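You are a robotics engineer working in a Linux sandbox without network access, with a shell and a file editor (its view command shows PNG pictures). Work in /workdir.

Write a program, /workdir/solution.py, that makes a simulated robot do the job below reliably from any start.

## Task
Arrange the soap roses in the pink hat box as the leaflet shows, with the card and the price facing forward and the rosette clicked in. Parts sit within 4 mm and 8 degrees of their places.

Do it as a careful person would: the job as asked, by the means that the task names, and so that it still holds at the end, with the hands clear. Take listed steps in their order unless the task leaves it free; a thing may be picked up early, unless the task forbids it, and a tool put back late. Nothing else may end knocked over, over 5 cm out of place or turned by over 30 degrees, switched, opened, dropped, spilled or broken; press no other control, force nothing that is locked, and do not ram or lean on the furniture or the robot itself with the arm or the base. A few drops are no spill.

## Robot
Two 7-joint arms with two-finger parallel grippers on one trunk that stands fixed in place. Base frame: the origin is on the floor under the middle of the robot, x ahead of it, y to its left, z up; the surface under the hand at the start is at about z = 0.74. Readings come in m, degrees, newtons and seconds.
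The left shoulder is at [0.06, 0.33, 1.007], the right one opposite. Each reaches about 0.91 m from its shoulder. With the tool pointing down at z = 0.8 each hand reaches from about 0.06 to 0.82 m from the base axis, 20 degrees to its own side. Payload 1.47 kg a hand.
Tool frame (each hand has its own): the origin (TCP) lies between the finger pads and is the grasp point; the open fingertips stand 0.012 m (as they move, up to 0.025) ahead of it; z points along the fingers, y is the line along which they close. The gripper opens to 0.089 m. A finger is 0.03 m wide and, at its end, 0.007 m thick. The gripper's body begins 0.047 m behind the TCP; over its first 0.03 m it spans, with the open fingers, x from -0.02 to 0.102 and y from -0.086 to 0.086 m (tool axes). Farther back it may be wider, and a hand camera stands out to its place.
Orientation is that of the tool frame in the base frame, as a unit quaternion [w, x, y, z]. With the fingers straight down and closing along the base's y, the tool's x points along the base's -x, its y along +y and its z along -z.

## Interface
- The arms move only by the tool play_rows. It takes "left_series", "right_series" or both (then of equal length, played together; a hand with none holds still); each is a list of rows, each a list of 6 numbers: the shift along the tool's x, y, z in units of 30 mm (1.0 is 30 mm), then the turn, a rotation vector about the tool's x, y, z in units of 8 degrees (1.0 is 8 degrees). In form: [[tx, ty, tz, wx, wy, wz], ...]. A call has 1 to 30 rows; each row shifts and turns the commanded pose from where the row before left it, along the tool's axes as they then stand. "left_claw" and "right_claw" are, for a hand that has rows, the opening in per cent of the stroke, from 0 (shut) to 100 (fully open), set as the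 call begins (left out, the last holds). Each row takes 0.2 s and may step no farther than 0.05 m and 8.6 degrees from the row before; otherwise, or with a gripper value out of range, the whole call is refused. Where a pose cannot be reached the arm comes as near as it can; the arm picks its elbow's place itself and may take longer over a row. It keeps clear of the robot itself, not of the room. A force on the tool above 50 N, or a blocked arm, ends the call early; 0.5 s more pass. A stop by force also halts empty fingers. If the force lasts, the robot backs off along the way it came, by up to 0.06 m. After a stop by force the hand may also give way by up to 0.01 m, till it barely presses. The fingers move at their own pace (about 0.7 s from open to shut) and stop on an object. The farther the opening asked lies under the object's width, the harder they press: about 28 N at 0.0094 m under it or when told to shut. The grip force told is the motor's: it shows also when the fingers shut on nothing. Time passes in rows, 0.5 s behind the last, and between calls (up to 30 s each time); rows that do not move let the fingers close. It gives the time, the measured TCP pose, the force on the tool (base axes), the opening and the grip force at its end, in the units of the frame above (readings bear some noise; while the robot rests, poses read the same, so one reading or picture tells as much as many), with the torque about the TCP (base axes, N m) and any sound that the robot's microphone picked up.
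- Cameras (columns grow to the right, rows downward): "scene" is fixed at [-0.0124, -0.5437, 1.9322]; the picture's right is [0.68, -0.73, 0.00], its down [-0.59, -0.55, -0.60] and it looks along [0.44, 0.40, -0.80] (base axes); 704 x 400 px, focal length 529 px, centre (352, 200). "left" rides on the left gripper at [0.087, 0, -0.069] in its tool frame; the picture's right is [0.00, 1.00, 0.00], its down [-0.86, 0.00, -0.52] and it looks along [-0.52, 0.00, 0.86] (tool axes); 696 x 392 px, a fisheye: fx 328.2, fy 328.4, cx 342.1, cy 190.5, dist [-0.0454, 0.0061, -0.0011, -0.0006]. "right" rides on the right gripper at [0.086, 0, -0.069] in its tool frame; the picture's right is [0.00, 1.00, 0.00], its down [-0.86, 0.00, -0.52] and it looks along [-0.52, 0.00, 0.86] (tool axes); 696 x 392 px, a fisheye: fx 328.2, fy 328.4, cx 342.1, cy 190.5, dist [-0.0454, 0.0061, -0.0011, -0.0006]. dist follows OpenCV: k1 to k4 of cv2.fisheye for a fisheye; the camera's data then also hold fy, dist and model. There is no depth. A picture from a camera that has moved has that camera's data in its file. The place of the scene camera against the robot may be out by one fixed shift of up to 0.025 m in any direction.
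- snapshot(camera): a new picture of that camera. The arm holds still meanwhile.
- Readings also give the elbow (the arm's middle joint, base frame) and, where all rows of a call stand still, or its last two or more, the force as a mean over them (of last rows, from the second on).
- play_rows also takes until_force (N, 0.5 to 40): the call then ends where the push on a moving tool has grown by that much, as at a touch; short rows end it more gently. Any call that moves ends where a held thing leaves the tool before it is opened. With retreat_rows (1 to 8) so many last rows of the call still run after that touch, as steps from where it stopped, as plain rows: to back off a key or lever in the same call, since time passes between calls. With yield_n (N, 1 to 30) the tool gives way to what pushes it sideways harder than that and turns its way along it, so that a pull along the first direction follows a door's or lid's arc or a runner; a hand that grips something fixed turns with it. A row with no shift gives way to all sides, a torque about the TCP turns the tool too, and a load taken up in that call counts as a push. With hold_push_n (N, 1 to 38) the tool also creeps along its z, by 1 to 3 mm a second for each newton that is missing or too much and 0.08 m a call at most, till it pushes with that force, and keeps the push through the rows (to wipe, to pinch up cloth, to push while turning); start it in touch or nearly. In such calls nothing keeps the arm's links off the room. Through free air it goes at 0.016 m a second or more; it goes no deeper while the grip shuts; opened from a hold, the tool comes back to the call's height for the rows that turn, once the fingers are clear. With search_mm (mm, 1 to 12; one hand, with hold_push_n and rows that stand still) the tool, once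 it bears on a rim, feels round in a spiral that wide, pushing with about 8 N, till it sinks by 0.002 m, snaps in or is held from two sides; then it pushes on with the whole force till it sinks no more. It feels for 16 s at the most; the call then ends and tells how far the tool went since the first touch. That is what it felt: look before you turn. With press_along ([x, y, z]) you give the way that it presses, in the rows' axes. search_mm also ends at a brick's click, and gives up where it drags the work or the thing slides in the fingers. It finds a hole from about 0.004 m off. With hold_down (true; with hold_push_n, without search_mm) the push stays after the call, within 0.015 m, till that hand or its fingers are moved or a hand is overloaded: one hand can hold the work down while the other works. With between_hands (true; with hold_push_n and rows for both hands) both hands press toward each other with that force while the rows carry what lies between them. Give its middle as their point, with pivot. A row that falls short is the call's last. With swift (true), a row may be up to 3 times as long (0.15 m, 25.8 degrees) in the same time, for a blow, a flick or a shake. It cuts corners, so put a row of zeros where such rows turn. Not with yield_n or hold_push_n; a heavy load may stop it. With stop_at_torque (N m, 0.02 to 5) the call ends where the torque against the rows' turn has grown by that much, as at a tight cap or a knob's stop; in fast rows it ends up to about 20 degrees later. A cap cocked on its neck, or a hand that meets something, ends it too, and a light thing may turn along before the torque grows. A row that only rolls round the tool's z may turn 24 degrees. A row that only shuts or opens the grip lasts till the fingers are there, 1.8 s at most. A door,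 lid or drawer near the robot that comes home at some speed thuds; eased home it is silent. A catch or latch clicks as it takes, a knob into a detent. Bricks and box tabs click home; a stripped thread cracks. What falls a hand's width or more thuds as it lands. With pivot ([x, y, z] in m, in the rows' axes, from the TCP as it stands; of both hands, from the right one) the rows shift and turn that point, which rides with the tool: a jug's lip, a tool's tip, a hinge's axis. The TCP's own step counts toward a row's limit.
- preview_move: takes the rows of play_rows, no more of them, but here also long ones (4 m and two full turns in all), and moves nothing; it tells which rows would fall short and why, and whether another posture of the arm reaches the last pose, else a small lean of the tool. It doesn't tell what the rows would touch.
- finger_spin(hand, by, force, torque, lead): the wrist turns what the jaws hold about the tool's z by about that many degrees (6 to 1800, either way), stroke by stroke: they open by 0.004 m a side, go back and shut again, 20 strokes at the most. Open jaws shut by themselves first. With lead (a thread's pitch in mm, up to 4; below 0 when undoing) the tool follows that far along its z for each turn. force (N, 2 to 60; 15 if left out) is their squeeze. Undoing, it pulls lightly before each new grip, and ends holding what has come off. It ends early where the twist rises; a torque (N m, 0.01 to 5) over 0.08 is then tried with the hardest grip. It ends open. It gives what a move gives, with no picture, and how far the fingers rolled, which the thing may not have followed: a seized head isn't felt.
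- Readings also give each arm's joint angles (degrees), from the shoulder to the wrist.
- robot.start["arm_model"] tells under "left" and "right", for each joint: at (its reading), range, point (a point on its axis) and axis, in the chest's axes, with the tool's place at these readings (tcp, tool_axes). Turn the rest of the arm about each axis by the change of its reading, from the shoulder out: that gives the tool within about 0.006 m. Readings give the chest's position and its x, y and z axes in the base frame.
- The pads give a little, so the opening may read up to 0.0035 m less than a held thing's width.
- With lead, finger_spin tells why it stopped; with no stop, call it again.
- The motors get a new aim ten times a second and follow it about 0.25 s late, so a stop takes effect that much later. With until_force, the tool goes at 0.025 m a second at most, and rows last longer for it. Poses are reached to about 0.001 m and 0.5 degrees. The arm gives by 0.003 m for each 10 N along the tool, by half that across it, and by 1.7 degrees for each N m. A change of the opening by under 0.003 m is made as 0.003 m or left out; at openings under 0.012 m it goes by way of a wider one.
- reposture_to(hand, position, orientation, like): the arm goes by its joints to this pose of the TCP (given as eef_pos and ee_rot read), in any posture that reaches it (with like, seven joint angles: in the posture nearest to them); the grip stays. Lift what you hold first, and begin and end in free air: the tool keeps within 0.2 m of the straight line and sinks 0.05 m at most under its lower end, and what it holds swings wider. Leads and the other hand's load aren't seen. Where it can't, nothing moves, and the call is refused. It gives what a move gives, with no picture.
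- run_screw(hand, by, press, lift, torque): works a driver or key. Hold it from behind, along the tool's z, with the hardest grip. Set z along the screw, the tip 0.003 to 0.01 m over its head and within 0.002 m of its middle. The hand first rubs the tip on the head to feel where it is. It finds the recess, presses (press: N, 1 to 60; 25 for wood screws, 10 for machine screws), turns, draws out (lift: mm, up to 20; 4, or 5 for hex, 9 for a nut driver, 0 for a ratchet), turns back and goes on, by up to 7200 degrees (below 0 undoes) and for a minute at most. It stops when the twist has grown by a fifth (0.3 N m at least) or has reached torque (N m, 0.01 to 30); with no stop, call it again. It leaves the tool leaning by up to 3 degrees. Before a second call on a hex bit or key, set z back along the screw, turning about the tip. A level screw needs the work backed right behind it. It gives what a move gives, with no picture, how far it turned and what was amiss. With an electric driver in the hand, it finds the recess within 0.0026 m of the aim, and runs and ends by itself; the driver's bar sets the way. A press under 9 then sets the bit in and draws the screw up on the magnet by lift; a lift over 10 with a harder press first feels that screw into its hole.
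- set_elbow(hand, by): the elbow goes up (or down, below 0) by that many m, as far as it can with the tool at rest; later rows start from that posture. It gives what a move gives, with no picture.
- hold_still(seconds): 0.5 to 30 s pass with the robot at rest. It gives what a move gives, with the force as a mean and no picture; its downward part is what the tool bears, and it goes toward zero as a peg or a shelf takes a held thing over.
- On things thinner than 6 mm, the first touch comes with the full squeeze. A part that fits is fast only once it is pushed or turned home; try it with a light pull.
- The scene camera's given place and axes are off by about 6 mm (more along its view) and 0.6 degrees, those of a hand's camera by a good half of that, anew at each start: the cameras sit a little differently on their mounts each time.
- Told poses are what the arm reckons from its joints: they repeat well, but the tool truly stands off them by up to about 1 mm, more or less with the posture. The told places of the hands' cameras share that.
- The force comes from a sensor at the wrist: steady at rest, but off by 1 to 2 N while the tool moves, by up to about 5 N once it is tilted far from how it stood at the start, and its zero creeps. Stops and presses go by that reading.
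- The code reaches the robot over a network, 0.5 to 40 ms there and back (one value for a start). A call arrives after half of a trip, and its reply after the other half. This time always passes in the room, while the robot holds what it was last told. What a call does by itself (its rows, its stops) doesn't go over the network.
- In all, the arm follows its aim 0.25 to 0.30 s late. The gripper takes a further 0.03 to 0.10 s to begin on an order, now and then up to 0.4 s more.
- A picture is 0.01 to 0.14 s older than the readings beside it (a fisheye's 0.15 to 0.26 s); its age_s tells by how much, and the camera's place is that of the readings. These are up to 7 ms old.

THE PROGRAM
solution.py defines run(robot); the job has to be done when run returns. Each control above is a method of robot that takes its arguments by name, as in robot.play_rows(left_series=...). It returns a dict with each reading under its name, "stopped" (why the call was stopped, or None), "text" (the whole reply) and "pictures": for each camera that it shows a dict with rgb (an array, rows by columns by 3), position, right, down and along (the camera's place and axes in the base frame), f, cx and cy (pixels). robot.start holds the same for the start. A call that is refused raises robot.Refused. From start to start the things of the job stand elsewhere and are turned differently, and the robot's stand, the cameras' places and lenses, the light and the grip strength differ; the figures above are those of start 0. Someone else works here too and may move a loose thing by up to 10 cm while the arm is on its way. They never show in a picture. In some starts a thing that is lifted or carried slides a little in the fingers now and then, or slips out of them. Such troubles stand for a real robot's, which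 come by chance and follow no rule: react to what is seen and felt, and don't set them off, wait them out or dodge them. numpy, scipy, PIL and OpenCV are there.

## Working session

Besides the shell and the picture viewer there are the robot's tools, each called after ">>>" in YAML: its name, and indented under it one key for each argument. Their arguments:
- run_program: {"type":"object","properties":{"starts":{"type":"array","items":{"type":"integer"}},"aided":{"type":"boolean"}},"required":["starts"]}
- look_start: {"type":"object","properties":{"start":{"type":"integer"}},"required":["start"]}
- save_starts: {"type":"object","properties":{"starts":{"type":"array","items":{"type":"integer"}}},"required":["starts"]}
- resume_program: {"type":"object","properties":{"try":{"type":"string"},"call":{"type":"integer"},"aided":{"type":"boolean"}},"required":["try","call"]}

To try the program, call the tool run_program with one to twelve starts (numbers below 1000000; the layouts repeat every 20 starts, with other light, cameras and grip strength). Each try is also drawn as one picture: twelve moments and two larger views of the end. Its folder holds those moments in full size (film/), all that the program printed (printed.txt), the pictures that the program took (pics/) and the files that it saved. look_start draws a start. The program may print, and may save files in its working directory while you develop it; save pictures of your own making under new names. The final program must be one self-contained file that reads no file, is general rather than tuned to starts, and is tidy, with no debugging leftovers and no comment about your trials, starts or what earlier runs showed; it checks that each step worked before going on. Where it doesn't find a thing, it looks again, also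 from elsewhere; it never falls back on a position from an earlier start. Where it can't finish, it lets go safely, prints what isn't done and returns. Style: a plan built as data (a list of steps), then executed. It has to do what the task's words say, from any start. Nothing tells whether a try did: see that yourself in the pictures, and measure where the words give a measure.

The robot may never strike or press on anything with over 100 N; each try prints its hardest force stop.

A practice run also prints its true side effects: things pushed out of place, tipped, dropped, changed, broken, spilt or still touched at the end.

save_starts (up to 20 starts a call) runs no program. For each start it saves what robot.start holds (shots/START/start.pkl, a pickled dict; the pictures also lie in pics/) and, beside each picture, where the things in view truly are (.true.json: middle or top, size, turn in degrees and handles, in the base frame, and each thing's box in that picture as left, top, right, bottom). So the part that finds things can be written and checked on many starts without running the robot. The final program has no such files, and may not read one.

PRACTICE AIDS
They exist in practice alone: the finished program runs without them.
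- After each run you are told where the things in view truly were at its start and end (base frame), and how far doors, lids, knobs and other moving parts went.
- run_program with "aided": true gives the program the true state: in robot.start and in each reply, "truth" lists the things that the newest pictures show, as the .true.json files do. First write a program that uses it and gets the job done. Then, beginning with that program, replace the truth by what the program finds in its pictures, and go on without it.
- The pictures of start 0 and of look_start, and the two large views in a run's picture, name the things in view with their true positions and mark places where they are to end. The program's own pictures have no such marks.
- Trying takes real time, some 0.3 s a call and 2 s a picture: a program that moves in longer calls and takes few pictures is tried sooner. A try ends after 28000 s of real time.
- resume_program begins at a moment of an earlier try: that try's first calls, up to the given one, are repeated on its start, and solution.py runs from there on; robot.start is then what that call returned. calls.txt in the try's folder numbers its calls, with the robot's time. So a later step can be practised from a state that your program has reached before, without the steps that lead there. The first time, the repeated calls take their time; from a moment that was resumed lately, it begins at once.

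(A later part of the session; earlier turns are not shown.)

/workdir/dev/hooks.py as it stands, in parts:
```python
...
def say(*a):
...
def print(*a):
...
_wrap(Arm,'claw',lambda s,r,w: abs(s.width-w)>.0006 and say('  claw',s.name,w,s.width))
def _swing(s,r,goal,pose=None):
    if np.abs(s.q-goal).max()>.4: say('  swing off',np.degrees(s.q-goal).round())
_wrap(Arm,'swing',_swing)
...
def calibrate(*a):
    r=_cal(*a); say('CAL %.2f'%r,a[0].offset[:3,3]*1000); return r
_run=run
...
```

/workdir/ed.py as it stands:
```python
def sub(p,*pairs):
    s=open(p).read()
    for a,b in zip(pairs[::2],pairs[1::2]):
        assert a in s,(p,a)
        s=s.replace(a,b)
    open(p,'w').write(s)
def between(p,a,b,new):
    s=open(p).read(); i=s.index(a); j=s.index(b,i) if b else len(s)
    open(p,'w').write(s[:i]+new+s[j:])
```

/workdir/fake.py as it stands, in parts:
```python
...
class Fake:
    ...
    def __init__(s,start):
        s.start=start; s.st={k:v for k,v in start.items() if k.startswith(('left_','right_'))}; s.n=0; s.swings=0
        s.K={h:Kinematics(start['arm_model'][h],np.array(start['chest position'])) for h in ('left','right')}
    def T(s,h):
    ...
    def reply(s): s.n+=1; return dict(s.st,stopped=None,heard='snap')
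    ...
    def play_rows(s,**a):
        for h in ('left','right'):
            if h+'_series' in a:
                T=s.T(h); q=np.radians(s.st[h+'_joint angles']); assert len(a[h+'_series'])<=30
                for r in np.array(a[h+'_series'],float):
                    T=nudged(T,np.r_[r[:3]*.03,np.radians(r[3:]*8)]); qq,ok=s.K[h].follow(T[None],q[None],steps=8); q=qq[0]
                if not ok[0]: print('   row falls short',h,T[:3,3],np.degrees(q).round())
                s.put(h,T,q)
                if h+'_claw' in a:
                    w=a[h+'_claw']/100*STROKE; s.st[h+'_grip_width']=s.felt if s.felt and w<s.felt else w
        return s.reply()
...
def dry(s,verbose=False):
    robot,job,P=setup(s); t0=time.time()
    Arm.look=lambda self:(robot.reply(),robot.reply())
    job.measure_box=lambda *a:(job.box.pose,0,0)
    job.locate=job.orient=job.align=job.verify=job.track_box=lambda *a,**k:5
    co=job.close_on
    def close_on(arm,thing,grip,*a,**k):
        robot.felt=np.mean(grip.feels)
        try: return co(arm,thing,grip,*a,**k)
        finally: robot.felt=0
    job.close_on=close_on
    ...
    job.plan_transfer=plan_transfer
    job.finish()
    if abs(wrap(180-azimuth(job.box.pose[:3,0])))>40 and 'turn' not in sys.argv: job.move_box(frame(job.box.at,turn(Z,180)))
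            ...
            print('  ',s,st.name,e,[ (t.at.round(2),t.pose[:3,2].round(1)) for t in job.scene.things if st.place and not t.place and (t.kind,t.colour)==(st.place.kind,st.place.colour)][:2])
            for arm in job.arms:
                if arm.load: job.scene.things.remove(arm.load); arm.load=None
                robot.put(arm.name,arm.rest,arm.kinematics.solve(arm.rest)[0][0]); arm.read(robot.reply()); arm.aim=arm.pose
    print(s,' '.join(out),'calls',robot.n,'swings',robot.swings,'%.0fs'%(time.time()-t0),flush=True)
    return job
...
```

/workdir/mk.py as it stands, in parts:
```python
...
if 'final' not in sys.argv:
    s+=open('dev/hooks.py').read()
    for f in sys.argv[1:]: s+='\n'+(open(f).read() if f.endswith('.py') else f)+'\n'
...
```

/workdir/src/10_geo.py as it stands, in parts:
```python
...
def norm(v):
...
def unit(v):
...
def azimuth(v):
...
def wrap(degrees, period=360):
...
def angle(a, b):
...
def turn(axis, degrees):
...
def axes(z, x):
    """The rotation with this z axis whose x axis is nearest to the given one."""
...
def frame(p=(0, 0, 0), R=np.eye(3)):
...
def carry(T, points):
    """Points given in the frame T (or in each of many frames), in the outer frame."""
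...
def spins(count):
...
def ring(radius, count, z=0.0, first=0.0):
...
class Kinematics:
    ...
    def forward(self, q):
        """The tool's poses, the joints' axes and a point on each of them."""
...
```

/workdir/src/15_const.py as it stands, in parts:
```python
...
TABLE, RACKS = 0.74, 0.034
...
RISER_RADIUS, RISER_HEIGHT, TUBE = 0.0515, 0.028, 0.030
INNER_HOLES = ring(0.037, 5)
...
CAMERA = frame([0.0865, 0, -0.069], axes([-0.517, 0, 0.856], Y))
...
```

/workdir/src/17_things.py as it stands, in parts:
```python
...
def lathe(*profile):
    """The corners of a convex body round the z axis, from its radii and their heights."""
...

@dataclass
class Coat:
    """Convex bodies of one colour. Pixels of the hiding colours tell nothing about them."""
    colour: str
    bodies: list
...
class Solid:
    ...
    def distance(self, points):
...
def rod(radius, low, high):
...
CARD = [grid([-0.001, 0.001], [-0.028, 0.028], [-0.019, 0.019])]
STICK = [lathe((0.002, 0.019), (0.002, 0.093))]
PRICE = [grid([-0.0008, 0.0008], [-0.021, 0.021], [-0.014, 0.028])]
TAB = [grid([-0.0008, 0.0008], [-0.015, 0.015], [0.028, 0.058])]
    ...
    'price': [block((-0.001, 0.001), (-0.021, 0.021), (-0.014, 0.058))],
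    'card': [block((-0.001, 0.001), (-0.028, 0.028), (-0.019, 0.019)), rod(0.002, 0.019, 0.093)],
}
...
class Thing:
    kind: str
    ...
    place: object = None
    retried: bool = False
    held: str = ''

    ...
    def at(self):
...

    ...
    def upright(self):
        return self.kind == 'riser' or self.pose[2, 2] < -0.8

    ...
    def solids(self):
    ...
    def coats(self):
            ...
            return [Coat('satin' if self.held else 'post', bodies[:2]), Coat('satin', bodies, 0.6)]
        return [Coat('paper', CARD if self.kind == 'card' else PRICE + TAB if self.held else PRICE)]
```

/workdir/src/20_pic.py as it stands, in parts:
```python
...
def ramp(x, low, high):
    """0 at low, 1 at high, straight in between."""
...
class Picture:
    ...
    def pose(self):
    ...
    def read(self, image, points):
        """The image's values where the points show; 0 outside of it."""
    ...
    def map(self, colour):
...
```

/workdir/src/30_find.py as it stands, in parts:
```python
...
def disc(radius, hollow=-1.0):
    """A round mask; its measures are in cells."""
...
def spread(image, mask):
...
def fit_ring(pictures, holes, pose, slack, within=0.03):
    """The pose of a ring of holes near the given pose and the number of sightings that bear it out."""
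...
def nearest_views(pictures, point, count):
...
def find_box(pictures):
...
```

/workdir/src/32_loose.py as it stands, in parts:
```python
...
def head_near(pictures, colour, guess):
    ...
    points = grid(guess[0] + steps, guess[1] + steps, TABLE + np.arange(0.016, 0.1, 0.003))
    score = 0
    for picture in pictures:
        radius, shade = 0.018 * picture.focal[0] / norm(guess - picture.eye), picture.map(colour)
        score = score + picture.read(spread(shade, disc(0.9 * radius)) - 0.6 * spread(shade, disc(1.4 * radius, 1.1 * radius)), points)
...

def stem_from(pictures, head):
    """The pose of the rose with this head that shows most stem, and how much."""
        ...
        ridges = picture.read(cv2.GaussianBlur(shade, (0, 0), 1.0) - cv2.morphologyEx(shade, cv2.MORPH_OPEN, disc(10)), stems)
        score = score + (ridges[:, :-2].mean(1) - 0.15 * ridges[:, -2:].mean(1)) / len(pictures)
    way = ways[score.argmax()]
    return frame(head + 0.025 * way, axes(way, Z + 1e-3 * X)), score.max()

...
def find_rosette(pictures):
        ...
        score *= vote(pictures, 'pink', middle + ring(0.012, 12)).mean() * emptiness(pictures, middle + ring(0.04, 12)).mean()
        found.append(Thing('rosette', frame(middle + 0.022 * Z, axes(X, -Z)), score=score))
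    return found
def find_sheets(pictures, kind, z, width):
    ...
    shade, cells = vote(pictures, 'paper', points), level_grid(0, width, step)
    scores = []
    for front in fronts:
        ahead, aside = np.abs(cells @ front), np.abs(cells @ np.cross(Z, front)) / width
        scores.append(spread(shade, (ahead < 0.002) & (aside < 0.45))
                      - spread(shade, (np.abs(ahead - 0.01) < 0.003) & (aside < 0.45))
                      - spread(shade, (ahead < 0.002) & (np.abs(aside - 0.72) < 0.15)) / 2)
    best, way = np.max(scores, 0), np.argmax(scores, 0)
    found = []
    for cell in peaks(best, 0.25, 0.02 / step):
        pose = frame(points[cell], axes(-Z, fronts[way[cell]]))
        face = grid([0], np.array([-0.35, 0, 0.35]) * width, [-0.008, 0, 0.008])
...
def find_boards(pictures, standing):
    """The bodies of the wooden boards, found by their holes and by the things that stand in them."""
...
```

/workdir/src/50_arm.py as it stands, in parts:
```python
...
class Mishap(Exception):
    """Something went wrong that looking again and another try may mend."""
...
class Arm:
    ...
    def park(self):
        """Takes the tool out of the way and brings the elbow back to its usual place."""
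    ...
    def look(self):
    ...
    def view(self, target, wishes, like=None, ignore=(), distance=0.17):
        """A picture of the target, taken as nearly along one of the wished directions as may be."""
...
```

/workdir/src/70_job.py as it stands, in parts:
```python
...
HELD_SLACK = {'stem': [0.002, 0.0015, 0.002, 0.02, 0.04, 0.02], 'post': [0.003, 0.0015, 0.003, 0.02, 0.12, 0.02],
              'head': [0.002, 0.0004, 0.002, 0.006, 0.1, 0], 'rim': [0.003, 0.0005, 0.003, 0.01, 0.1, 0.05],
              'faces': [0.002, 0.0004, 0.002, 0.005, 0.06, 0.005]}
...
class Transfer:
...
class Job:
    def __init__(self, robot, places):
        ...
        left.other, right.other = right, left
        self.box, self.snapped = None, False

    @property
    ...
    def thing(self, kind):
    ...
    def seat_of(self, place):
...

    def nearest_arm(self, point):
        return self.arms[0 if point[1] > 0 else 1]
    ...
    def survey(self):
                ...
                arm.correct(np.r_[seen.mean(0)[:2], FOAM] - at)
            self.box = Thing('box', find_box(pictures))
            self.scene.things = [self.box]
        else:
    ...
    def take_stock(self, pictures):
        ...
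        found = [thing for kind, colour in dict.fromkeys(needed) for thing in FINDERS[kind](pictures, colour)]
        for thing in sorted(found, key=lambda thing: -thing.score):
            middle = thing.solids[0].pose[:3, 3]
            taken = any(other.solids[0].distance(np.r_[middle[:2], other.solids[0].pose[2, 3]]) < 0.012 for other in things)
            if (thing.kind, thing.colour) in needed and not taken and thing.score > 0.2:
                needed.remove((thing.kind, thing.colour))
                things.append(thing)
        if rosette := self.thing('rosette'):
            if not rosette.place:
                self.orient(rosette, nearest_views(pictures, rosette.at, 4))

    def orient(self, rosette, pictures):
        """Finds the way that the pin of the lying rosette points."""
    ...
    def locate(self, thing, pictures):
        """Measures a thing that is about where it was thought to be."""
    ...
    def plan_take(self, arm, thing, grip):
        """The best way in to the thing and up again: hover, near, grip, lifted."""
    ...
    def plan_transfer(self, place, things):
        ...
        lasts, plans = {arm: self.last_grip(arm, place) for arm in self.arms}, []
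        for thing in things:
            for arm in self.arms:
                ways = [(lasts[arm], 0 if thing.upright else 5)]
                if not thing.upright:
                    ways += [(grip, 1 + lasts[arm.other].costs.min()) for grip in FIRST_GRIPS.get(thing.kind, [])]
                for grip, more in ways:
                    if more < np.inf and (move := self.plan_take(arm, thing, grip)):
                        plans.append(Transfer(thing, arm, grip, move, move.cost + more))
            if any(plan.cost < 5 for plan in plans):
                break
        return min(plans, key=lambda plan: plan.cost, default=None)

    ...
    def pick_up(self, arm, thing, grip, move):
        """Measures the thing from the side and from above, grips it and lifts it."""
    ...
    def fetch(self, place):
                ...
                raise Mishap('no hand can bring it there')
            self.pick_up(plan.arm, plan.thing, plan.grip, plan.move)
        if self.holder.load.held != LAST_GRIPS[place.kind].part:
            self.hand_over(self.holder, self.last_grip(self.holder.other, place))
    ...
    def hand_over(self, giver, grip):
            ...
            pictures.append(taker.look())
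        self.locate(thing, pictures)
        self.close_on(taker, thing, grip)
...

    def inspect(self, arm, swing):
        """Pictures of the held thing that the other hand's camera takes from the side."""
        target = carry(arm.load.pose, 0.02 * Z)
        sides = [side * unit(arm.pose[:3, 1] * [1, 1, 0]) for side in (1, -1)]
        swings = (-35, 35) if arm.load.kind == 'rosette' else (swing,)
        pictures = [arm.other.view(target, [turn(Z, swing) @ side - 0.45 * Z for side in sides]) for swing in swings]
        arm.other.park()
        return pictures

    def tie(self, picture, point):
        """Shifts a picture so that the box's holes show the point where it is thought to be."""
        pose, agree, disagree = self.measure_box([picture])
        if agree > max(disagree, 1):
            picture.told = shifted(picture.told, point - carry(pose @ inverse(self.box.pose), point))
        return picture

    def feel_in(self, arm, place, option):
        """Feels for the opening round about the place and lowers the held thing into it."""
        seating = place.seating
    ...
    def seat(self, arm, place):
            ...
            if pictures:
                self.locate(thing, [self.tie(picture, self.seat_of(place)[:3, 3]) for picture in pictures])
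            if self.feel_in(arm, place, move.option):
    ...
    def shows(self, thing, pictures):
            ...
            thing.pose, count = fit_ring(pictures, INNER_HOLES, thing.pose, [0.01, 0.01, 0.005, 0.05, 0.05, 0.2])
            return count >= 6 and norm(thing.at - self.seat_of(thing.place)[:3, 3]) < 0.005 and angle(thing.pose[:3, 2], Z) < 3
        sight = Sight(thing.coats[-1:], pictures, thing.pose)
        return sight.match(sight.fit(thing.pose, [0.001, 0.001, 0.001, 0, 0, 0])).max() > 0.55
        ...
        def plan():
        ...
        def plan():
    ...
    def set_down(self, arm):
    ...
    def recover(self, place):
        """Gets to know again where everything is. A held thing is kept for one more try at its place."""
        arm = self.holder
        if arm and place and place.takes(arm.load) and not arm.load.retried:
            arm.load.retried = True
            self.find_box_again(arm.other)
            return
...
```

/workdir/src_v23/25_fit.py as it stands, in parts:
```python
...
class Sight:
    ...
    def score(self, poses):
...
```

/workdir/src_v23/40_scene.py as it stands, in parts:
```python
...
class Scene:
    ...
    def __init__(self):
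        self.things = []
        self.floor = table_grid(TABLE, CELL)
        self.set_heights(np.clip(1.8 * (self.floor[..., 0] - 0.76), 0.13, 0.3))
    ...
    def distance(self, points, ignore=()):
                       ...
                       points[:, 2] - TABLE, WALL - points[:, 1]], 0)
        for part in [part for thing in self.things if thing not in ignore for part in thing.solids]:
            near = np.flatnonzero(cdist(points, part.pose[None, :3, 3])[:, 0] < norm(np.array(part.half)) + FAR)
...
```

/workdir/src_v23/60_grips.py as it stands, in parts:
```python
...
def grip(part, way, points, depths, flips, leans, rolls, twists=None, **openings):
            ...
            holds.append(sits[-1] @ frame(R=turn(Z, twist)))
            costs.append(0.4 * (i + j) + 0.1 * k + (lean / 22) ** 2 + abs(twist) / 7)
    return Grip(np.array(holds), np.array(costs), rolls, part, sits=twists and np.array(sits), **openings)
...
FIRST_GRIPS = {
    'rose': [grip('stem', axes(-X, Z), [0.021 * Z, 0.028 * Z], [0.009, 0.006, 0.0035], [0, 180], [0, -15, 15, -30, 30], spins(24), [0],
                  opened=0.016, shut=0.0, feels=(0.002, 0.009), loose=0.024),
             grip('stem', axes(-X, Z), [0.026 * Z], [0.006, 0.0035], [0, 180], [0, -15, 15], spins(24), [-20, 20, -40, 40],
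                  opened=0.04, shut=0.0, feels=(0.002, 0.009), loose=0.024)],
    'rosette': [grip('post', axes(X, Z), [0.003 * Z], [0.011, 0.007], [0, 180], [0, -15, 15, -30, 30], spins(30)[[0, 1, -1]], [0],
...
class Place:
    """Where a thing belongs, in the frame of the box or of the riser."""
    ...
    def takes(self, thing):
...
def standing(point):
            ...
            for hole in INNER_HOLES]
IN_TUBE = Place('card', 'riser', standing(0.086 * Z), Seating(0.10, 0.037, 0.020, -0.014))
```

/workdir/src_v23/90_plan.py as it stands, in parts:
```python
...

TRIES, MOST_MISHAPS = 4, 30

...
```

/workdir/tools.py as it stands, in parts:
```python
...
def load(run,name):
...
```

View /workdir/v/a.png

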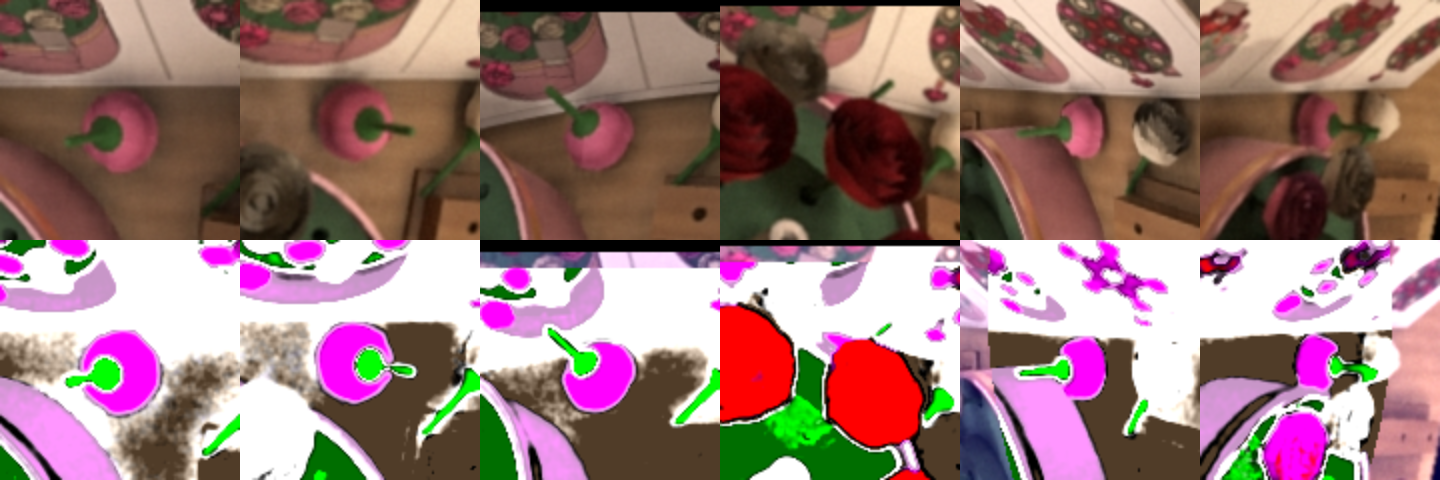

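```bash
cd /workdir && python - <<'E'
from ed import *
between('src/32_loose.py','    score = 0\n    for picture in pictures:\n        radius','def stem_from','''    scores = []
    for picture in pictures:
        radius, shade = 0.018 * picture.focal[0] / norm(guess - picture.eye), picture.map(colour)
        inside = spread(np.maximum(shade, 0.6 * picture.map('stem')), disc(0.9 * radius))
        scores.append(picture.read(inside - 0.6 * spread(shade, disc(1.4 * radius, 1.1 * radius)), points))
    best = np.argmax(np.sum(scores, 0) - 0.08 * ramp(np.abs(points[:, 2] - TABLE - 0.02), 0, 0.02))
    return points[best], np.median(np.array(scores)[:, best])


''')
sub('src/32_loose.py',
'''    score = 0
    for picture in pictures:
        shade = picture.map('stem')''','''    scores = []
    for picture in pictures:
        shade = picture.map('stem')''',
'''        score = score + (ridges[:, :-2].mean(1) - 0.15 * ridges[:, -2:].mean(1)) / len(pictures)
    way = ways[score.argmax()]
    return frame(head + 0.025 * way, axes(way, Z + 1e-3 * X)), score.max()''','''        scores.append(ridges[:, :-2].mean(1) - 0.15 * ridges[:, -2:].mean(1))
    best = np.sum(scores, 0).argmax()
    return frame(head + 0.025 * ways[best], axes(ways[best], Z + 1e-3 * X)), np.median(np.array(scores)[:, best])''',
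'''        found.append(Thing('rosette', frame''','''        if score > 0.2 and (views := nearest_views(pictures, middle, 4)):
            score *= 1 - 0.8 * ramp(stem_from(views, middle)[1], 0.2, 0.5)
        found.append(Thing('rosette', frame''')
sub('src/17_things.py','STICK = [lathe((0.002, 0.019), (0.002, 0.093))]\n','','rod(0.002, 0.019, 0.093)','rod(0.002, 0.019, 0.097)',
"        return [Coat('paper', CARD if self.kind == 'card' else PRICE + TAB if self.held else PRICE)]",
"        return [Coat('white', CARD if self.kind == 'card' else PRICE + TAB if self.held else PRICE, hiding=('satin',))]",
"    retried: bool = False\n","    retries: int = 0\n",
"        return self.kind == 'riser' or self.pose[2, 2] < -0.8","        return self.kind == 'riser' or self.pose[2, 2] < -0.9")
sub('src/40_scene.py','        self.things = []\n','        self.things, self.boards = [], []\n',
"for part in [part for thing in self.things if thing not in ignore for part in thing.solids]:","for part in self.boards + [part for thing in self.things if thing not in ignore for part in thing.solids]:")
sub('src/60_grips.py','''

@dataclass
class Seating:''','''
# The grips by which a thing that lies badly is moved to a free spot.
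ASIDE_GRIPS = {
    'rose': [grip('cheeks', axes(-X, Z), [-0.023 * Z], [0.005], [0, 180], [0, -15, 15, -30, 30], spins(24),
                  opened=0.052, shut=0.033, feels=(0.035, 0.046), loose=0.052),
             grip('tip', axes(-Z, X), [0.03 * Z], [0.006], [0], [0, -20, 20, -40, 40], spins(24),
                  opened=0.02, shut=0.0, feels=(0.002, 0.009), loose=0.02)],
    'rosette': [grip('edge', axes(X, Z), [[0.023, 0, -0.0055]], [0.004, 0.001], range(0, 360, 15), [0, -20, 20], spins(1),
                     opened=0.06, shut=0.024, feels=(0.025, 0.05), loose=0.06)],
}


@dataclass
class Seating:''',
"IN_TUBE = Place('card', 'riser', standing(0.086 * Z), Seating(0.10, 0.037, 0.020, -0.014))","IN_TUBE = Place('card', 'riser', standing(0.097 * Z), Seating(0.10, 0.030, 0.015, -0.003))")
sub('src/60_grips.py',"0.4 * (i + j) + 0.1 * k + ","0.4 * (i + j) + 0.1 * min(k, 1) + ")
sub('src/70_job.py',
"'head': [0.002, 0.0004, 0.002, 0.006, 0.1, 0]","'head': [0.002, 0.0007, 0.002, 0.06, 0.1, 0]",
"        self.box, self.snapped = None, False\n","        self.box, self.snapped, self.troubles = None, False, []\n",
'''    def nearest_arm(''','''    def troubles_with(self, thing):
        """How often picking something up has failed where this thing is."""
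        return sum(norm(spot - thing.at) < 0.025 for spot in self.troubles)

    def nearest_arm(''',
'''            self.box = Thing('box', find_box(pictures))
''','''            if (pose := find_box(pictures)) is None:
                raise Mishap('the box is not in sight')
            self.box = Thing('box', pose)
''',
"key=lambda thing: -thing.score):","key=lambda thing: -thing.score * 0.8 ** self.troubles_with(thing)):",
'''            taken = any(other.solids[0].distance(np.r_[middle[:2], other.solids[0].pose[2, 3]]) < 0.012 for other in things)
''','''            room = 0.03 if thing.kind in ('card', 'price') else 0.012
            taken = any(other.solids[0].distance(np.r_[middle[:2], other.solids[0].pose[2, 3]]) < (room if other is self.box else 0.012)
                        for other in things)
''',
'''        if rosette := self.thing('rosette'):
            if not rosette.place:
                self.orient(rosette, nearest_views(pictures, rosette.at, 4))
''','''        if (rosette := self.thing('rosette')) and not rosette.place:
            self.orient(rosette, nearest_views(pictures, rosette.at, 4))
        self.scene.boards = find_boards(pictures, [thing for thing in things if thing.upright and not thing.place and thing.kind != 'riser'])
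''')
between('src/70_job.py','        for thing in things:\n            for arm in self.arms:\n                ways','            if any(plan.cost < 5','''        for thing in things:
            troubles = self.troubles_with(thing)
            for arm in self.arms:
                ways = [(lasts[arm], 4 * troubles + (0 if thing.upright else 5))]
                if not thing.upright:
                    ways += [(grip, 4 * troubles + 1 + lasts[arm.other].costs.min()) for grip in FIRST_GRIPS.get(thing.kind, [])]
                    ways += [(grip, 2 * troubles + 10) for grip in ASIDE_GRIPS.get(thing.kind, [])]
                for grip, more in ways:
                    if more < min([np.inf] + [plan.cost for plan in plans]) and (move := self.plan_take(arm, thing, grip)):
                        plans.append(Transfer(thing, arm, grip, move, move.cost + more))
''')
sub('src/70_job.py','''            self.pick_up(plan.arm, plan.thing, plan.grip, plan.move)
''','''            self.troubles.append(plan.thing.at.copy())
            self.pick_up(plan.arm, plan.thing, plan.grip, plan.move)
            self.troubles.pop()
            if any(plan.grip is grip for grip in ASIDE_GRIPS.get(place.kind, [])):
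                self.set_down(plan.arm)
                raise Mishap(f'the {plan.thing.name} lay badly and was moved to a free spot')
''')
between('src/70_job.py','    def inspect(self','    def feel_in(','''    def inspect(self, arm, swing):
        """Pictures of the held thing that the other hand's camera takes from the side."""
        kind, target = arm.load.kind, carry(arm.load.pose, 0.02 * Z)
        sides = [side * unit(arm.pose[:3, 1] * [1, 1, 0]) for side in (1, -1)]
        if kind == 'rose':
            pictures = [arm.other.view(target, ring(1, 12, -0.45) if not swing else ring(1, 3, -0.45, swing))]
            first = unit((target - pictures[0].eye) * [1, 1, 0])
            pictures.append(arm.other.view(target, [turn(Z, by) @ first - 0.45 * Z for by in (-90, -70, 70, 90)]))
        elif kind == 'rosette':
            pictures = [arm.other.view(target, [turn(Z, by) @ side - 0.45 * Z for side in sides]) for by in (-35, 35)]
        else:
            # White paper shows best with the foam or the bare bench behind it.
            side = max(sides, key=lambda side: side[0] if kind == 'price' else -side[0])
            pictures = [arm.other.view(target, [turn(Z, swing) @ side - 0.95 * Z])]
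        arm.other.park()
        return pictures

''')
sub('src/70_job.py',"self.locate(thing, [self.tie(picture, self.seat_of(place)[:3, 3]) for picture in pictures])","self.locate(thing, pictures)",
'''            return count >= 6 and norm(thing.at - self.seat_of(thing.place)[:3, 3]) < 0.005 and angle(thing.pose[:3, 2], Z) < 3
''','''            seated = count >= 6 and norm(thing.at - self.seat_of(thing.place)[:3, 3]) < 0.004 and angle(thing.pose[:3, 2], Z) < 3
            level = frame(np.r_[thing.at[:2], self.box.at[2] + RISER_HEIGHT], turn(Z, azimuth(thing.pose[:3, 0])))
            thing.pose = fit_ring(pictures, INNER_HOLES, level, [0.01, 0.01, 0, 0, 0, 0.2])[0]
            return seated
''',
'''        if arm and place and place.takes(arm.load) and not arm.load.retried:
            arm.load.retried = True
''','''        if arm and place and place.takes(arm.load) and arm.load.retries < (TRIES if arm.grip.part == 'faces' else 1):
            arm.load.retries += 1
''','''A held thing is kept for one more try at its place."""''','''A held thing is kept for another try; a sheet is not laid flat."""''')
sub('src/90_plan.py','TRIES, MOST_MISHAPS = 4, 30','TRIES, MOST_MISHAPS = 6, 30')
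sub('dev/hooks.py','''def _swing(s,r,goal,pose=None):
    if np.abs(s.q-goal).max()>.4: say('  swing off',np.degrees(s.q-goal).round())''','''def _swing(s,r,start,goal,pose=None):
    e=s.kinematics.forward(np.array([s.q,goal]))[2][:,3]
    if not r or norm(e[0]-e[1])>.12 or abs(s.q[6]-goal[6])>.7: say('  swing off',s.name,r,np.degrees(s.q-goal).round(),'elbow',(e[0]-e[1]).round(2),'q',np.degrees(s.q).round())''',
"say('CAL %.2f'%r,","say('CAL',r,")
sub('fake.py',"k.startswith(('left_','right_'))}","k.startswith(('left_','right_'))}")
E
sed -i 's/    job.finish()/    for a in job.arms: robot.put(a.name,a.rest,a.rest_q); a.read(robot.reply()); a.aim=a.pose/' fake.py
(timeout 500 python fake.py 22 30 27 > a.txt 2>&1 & timeout 500 python fake.py 34 36 25 > b.txt 2>&1; wait); cut -c1-330 a.txt b.txt | head -40
```

```text
   row falls short right [ 0.4242 -0.4117  0.8307] [-15.  -5.  -8. 150.  44.  38. -60.]
   row falls short right [ 0.4242 -0.4117  0.8307] [-15.  -5.  -8. 150.  44.  38. -60.]
   row falls short right [ 0.4242 -0.4117  0.8307] [-16.  -5.  -7. 150.  44.  38. -60.]
Traceback (most recent call last):
  File "/workdir/fake.py", line 63, in <module>
    for s in map(int,filter(str.isdigit,sys.argv[1:])): dry(s)
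                                                        ~~~^^^
  File "/workdir/fake.py", line 54, in dry
    try: st.action(job,*[st.place] if st.place else [])
         ~~~~~~~~~^^^^^^^^^^^^^^^^^^^^^^^^^^^^^^^^^^^^^
  File "<string>", line 1741, in put
  File "<string>", line 1699, in seat
  File "<string>", line 1666, in inspect
AttributeError: 'tuple' object has no attribute 'eye'
   row falls short left [ 0.3571 -0.023   0.9787] [ 29. -22.  24. 150.  53.  16. -53.]
Traceback (most recent call last):
  File "/workdir/fake.py", line 63, in <module>
    for s in map(int,filter(str.isdigit,sys.argv[1:])): dry(s)
                                                        ~~~^^^
  File "/workdir/fake.py", line 54, in dry
    try: st.action(job,*[st.place] if st.place else [])
         ~~~~~~~~~^^^^^^^^^^^^^^^^^^^^^^^^^^^^^^^^^^^^^
  File "<string>", line 1741, in put
  File "<string>", line 1699, in seat
  File "<string>", line 1666, in inspect
AttributeError: 'tuple' object has no attribute 'eye'
```

```bash
cd /workdir && python - <<'E'
from ed import *
sub('fake.py',"Arm.look=lambda self:(robot.reply(),robot.reply())","import types\n    def look(self): robot.reply(); robot.reply(); return types.SimpleNamespace(eye=carry(self.pose,CAMERA[:3,3]))\n    Arm.look=look\n    ins=job.inspect; sep=[]\n    def inspect(arm,sw):\n        r=ins(arm,sw); d=[p.eye-arm.load.at for p in r]\n        if len(r)>1: sep.append(round(abs(wrap(azimuth(d[0])-azimuth(d[1])))))\n        else: sep.append((round(azimuth(d[0])),round(90-angle(d[0],Z))))\n        return r\n    job.inspect=inspect",
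"if not ok[0]: print('   row falls short',h,T[:3,3],np.degrees(q).round())","s.short=getattr(s,'short',0)+(not ok[0])","'swings',robot.swings,","'short',robot.short,'sep',*sep,",
"            for arm in job.arms:\n                if arm.load: job.scene","            for arm in job.arms:\n                if arm.load and arm.load in job.scene.things: job.scene",".things.remove(arm.load); arm.load=None",".things.remove(arm.load)\n                arm.load=None")
E
(timeout 560 python fake.py 22 30 27 21 29 > a.txt 2>&1 & timeout 560 python fake.py 34 36 25 32 38 > b.txt 2>&1; wait); cut -c1-400 a.txt b.txt | head -40
```

```text
   22 red rose in inner hole 2 the right arm found no free way [(array([0.79, 0.3 , 0.76]), array([ 1. , -0. ,  0.1])), (array([ 0.6 , -0.06,  0.96]), array([ 0. ,  0.1, -1. ]))]
22 lT:0.4 rPT:10.1 rF:0.7 rH:0.7 rH:1.6 lS:2.5 lH:0.4 lS:2.0 rS:2.3 rS:2.3 lS:4.5 lS:5.1 lS:2.8 rH:0.5 rH:0.5 lS:2.0 rS:2.3 lS:3.4 rF:0.7 calls 673 short 3 sep 60 (-180, 37) 90 90 89 89 60 90 60 60 90 90 90 60 91 60 (60, 37) 81s
   30 rosette in its socket the rosette lay badly and was moved to a free spot [(array([ 0.39, -0.16,  0.77]), array([-0.1, -1. ,  0. ]))]
   30 rosette clicked in the rosette is not in its socket []
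   30 pink rose in outer hole 1 the pink rose lay badly and was moved to a free spot [(array([0.34, 0.2 , 0.78]), array([-0.7,  0. ,  0.7]))]
30 rT:0.3 rED:12.6 rF:0.6 lH:0.8 lH:0.5 rS:3.3 lH:0.3 lS:2.0 rS:2.0 rS:2.3 lS:2.7 lS:1.9 lCD:14.4 lH:0.7 lH:0.9 rS:2.0 rS:2.0 lS:2.5 rF:1.2 calls 641 short 1 sep (180, 37) 90 89 90 60 60 60 90 60 60 89 90 59 91 60 (60, 37) 84s
27 lT:0.4 rP:2.5 rF:0.8 lH:0.8 lH:0.2 lS:2.4 lH:0.4 rS:2.4 rS:2.1 rS:2.0 lS:2.0 lS:2.1 rS:2.5 lH:0.2 rS:2.1 rS:3.1 lS:2.6 lS:3.2 rF:1.2 calls 684 short 2 sep 60 (-180, 37) 90 89 89 60 90 90 60 60 60 91 89 90 90 90 60 (30, 53) 83s
   21 pink rose in outer hole 5 the right hand has no room to look [(array([0.36, 0.16, 0.76]), array([ 0.3, -0.9, -0.1])), (array([ 0.76, -0.35,  0.76]), array([-0.7, -0.7, -0.1]))]
21 rT:0.4 lP:2.4 rF:0.7 lH:0.8 lH:0.7 lH:1.8 rS:2.0 rS:2.1 rS:4.2 rS:2.0 lS:3.0 lS:3.3 rS:2.1 lH:0.5 lH:0.5 lH:0.3 lS:2.2 lS:3.0 rF:1.3 calls 640 short 1 sep 30 (-180, 37) 90 89 89 90 90 60 60 60 60 60 90 59 90 60 (30, 37) 81s
29 lT:0.5 rP:3.7 rF:0.7 rH:0.7 rS:2.1 lS:2.5 lH:0.3 lS:2.0 rS:2.5 rS:4.5 lS:2.9 lHD:10.1 lS:2.4 lH:0.5 lS:2.2 lS:2.1 rS:2.0 rS:2.4 rF:0.7 calls 688 short 0 sep 60 (-180, 37) 90 89 60 60 60 60 60 60 60 60 60 89 61 91 91 (60, 37) 98s
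   34 red rose in inner hole 5 the left hand has no room to look [(array([0.51, 0.45, 0.76]), array([-0.3,  0.9, -0. ])), (array([0.62, 0.06, 0.96]), array([ 0. , -0.1, -1. ]))]
34 rT:0.4 rP:2.4 rF:0.6 rH:1.4 lH:1.7 rH:0.8 rS:2.1 rS:3.0 lH:0.2 rS:2.1 lS:3.0 lS:2.1 lS:2.1 rS:2.2 lS:2.4 lS:2.2 lS:2.0 lS:2.1 rF:1.1 calls 658 short 1 sep 60 (-180, 37) 90 89 89 60 90 60 60 60 60 60 59 60 90 60 (60, 37) 78s
   36 pink rose in outer hole 9 the left arm found no free way [(array([ 0.81, -0.36,  0.76]), array([ 1. , -0.2, -0.1])), (array([0.59, 0.45, 0.76]), array([ 0.6, -0.8,  0. ]))]
36 rT:0.4 rP:2.4 rF:0.7 lH:1.6 rS:2.1 lS:4.8 lH:0.4 lH:1.6 lS:2.3 rS:3.6 lS:2.0 lS:2.3 lS:2.0 lH:0.8 lS:2.5 rS:2.0 lS:2.1 rS:2.7 rF:1.3 calls 670 short 0 sep 60 (-180, 37) 90 89 89 60 90 90 60 60 91 59 59 59 90 60 (60, 37) 82s
   25 pink rose in outer hole 1 the right hand has no room to look [(array([ 0.5 , -0.02,  0.93]), array([ 0.1, -0. , -1. ]))]
25 rT:0.4 lP:3.9 rF:0.8 lH:0.7 lH:0.2 rS:3.3 lS:2.5 lS:2.2 lS:2.0 lS:2.4 rS:3.5 lS:2.2 rS:2.6 rS:2.1 rS:2.3 lS:1.9 rS:2.2 lS:3.2 rF:0.5 calls 712 short 2 sep 30 (-180, 37) 90 60 90 90 60 60 90 60 90 89 90 61 61 91 (60, 37) 99s
   32 cream rose in outer hole 4 the left arm found no free way [(array([0.64, 0.51, 0.75]), array([-0.9,  0.4, -0.1])), (array([0.38, 0.44, 0.76]), array([ 0.6, -0.8, -0.1]))]
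   32 cream rose in outer hole 2 the left arm found no free way [(array([0.54, 0.03, 0.93]), array([ 0.,  0., -1.]))]
32 lT:0.4 rP:2.8 rF:0.7 lH:0.7 lH:0.3 lS:2.2 lH:0.4 lS:2.1 lS:2.3 rS:2.9 lS:3.7 lS:2.4 lS:2.5 lH:0.4 rS:2.1 rS:2.1 lS:2.5 rS:2.9 rF:1.4 calls 685 short 1 sep 60 (-150, 37) 60 89 89 60 60 60 60 60 60 90 59 59 60 (60, 37) 92s
   38 cream rose in outer hole 2 no hand can bring it there [(array([ 0.88, -0.57,  0.79]), array([-0., -0., -1.]))]
   38 red rose in inner hole 2 the right arm found no free way [(array([ 0.62, -0.08,  0.96]), array([ 0. ,  0.1, -1. ])), (array([0.7 , 0.42, 0.76]), array([-0.5, -0.9, -0.1]))]
38 lT:0.5 lP:3.3 rF:0.8 lH:1.6 lH:1.6 lH:3.2 rS:2.2 lS:2.3 rS:2.3 rS:2.2 rS:2.0 NONE lS:2.1 lH:0.9 lS:2.5 rS:2.2 rS:2.4 lS:2.1 rF:1.0 calls 635 short 0 sep 30 (-180, 37) 90 60 90 60 90 60 91 60 60 59 89 90 91 (60, 38) 80s
```

```bash
cd /workdir && ls && wc -l src/*.py && ls runs | tail -30
```

```text
a.txt
b.txt
ba.py
cal.pkl
dbg1.py
dbg2.py
dbg3.py
dbg4.py
dev
dv.py
ed.py
fake.py
lg.sh
mk.py
mont.py
pics
runs
shots
solution.py
src
src_v23
start0
t1.py
t10.py
t2.py
t3.py
t4.py
t5.py
t6.py
t7.py
t8.py
t9.py
tools.py
tr.py
v
x005.pkl
  168 src/10_geo.py
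   33 src/15_const.py
  121 src/17_things.py
  127 src/20_pic.py
   96 src/25_fit.py
  171 src/30_find.py
  115 src/32_loose.py
   51 src/40_scene.py
  303 src/50_arm.py
  115 src/60_grips.py
  541 src/70_job.py
   64 src/90_plan.py
 1905 total
014_start33
014_start34
014_start35
014_start36
014_start37
014_start38
014_start39
015_start40
016_start41
016_start43
017_start41
017_start43
017_start46
018_start41
018_start43
019_start41
019_start43
020_start41
020_start43
021_start44
021_start45
021_start47
021_start48
021_start49
021_start51
023_start52
023_start53
023_start54
023_start56
024_start0
```

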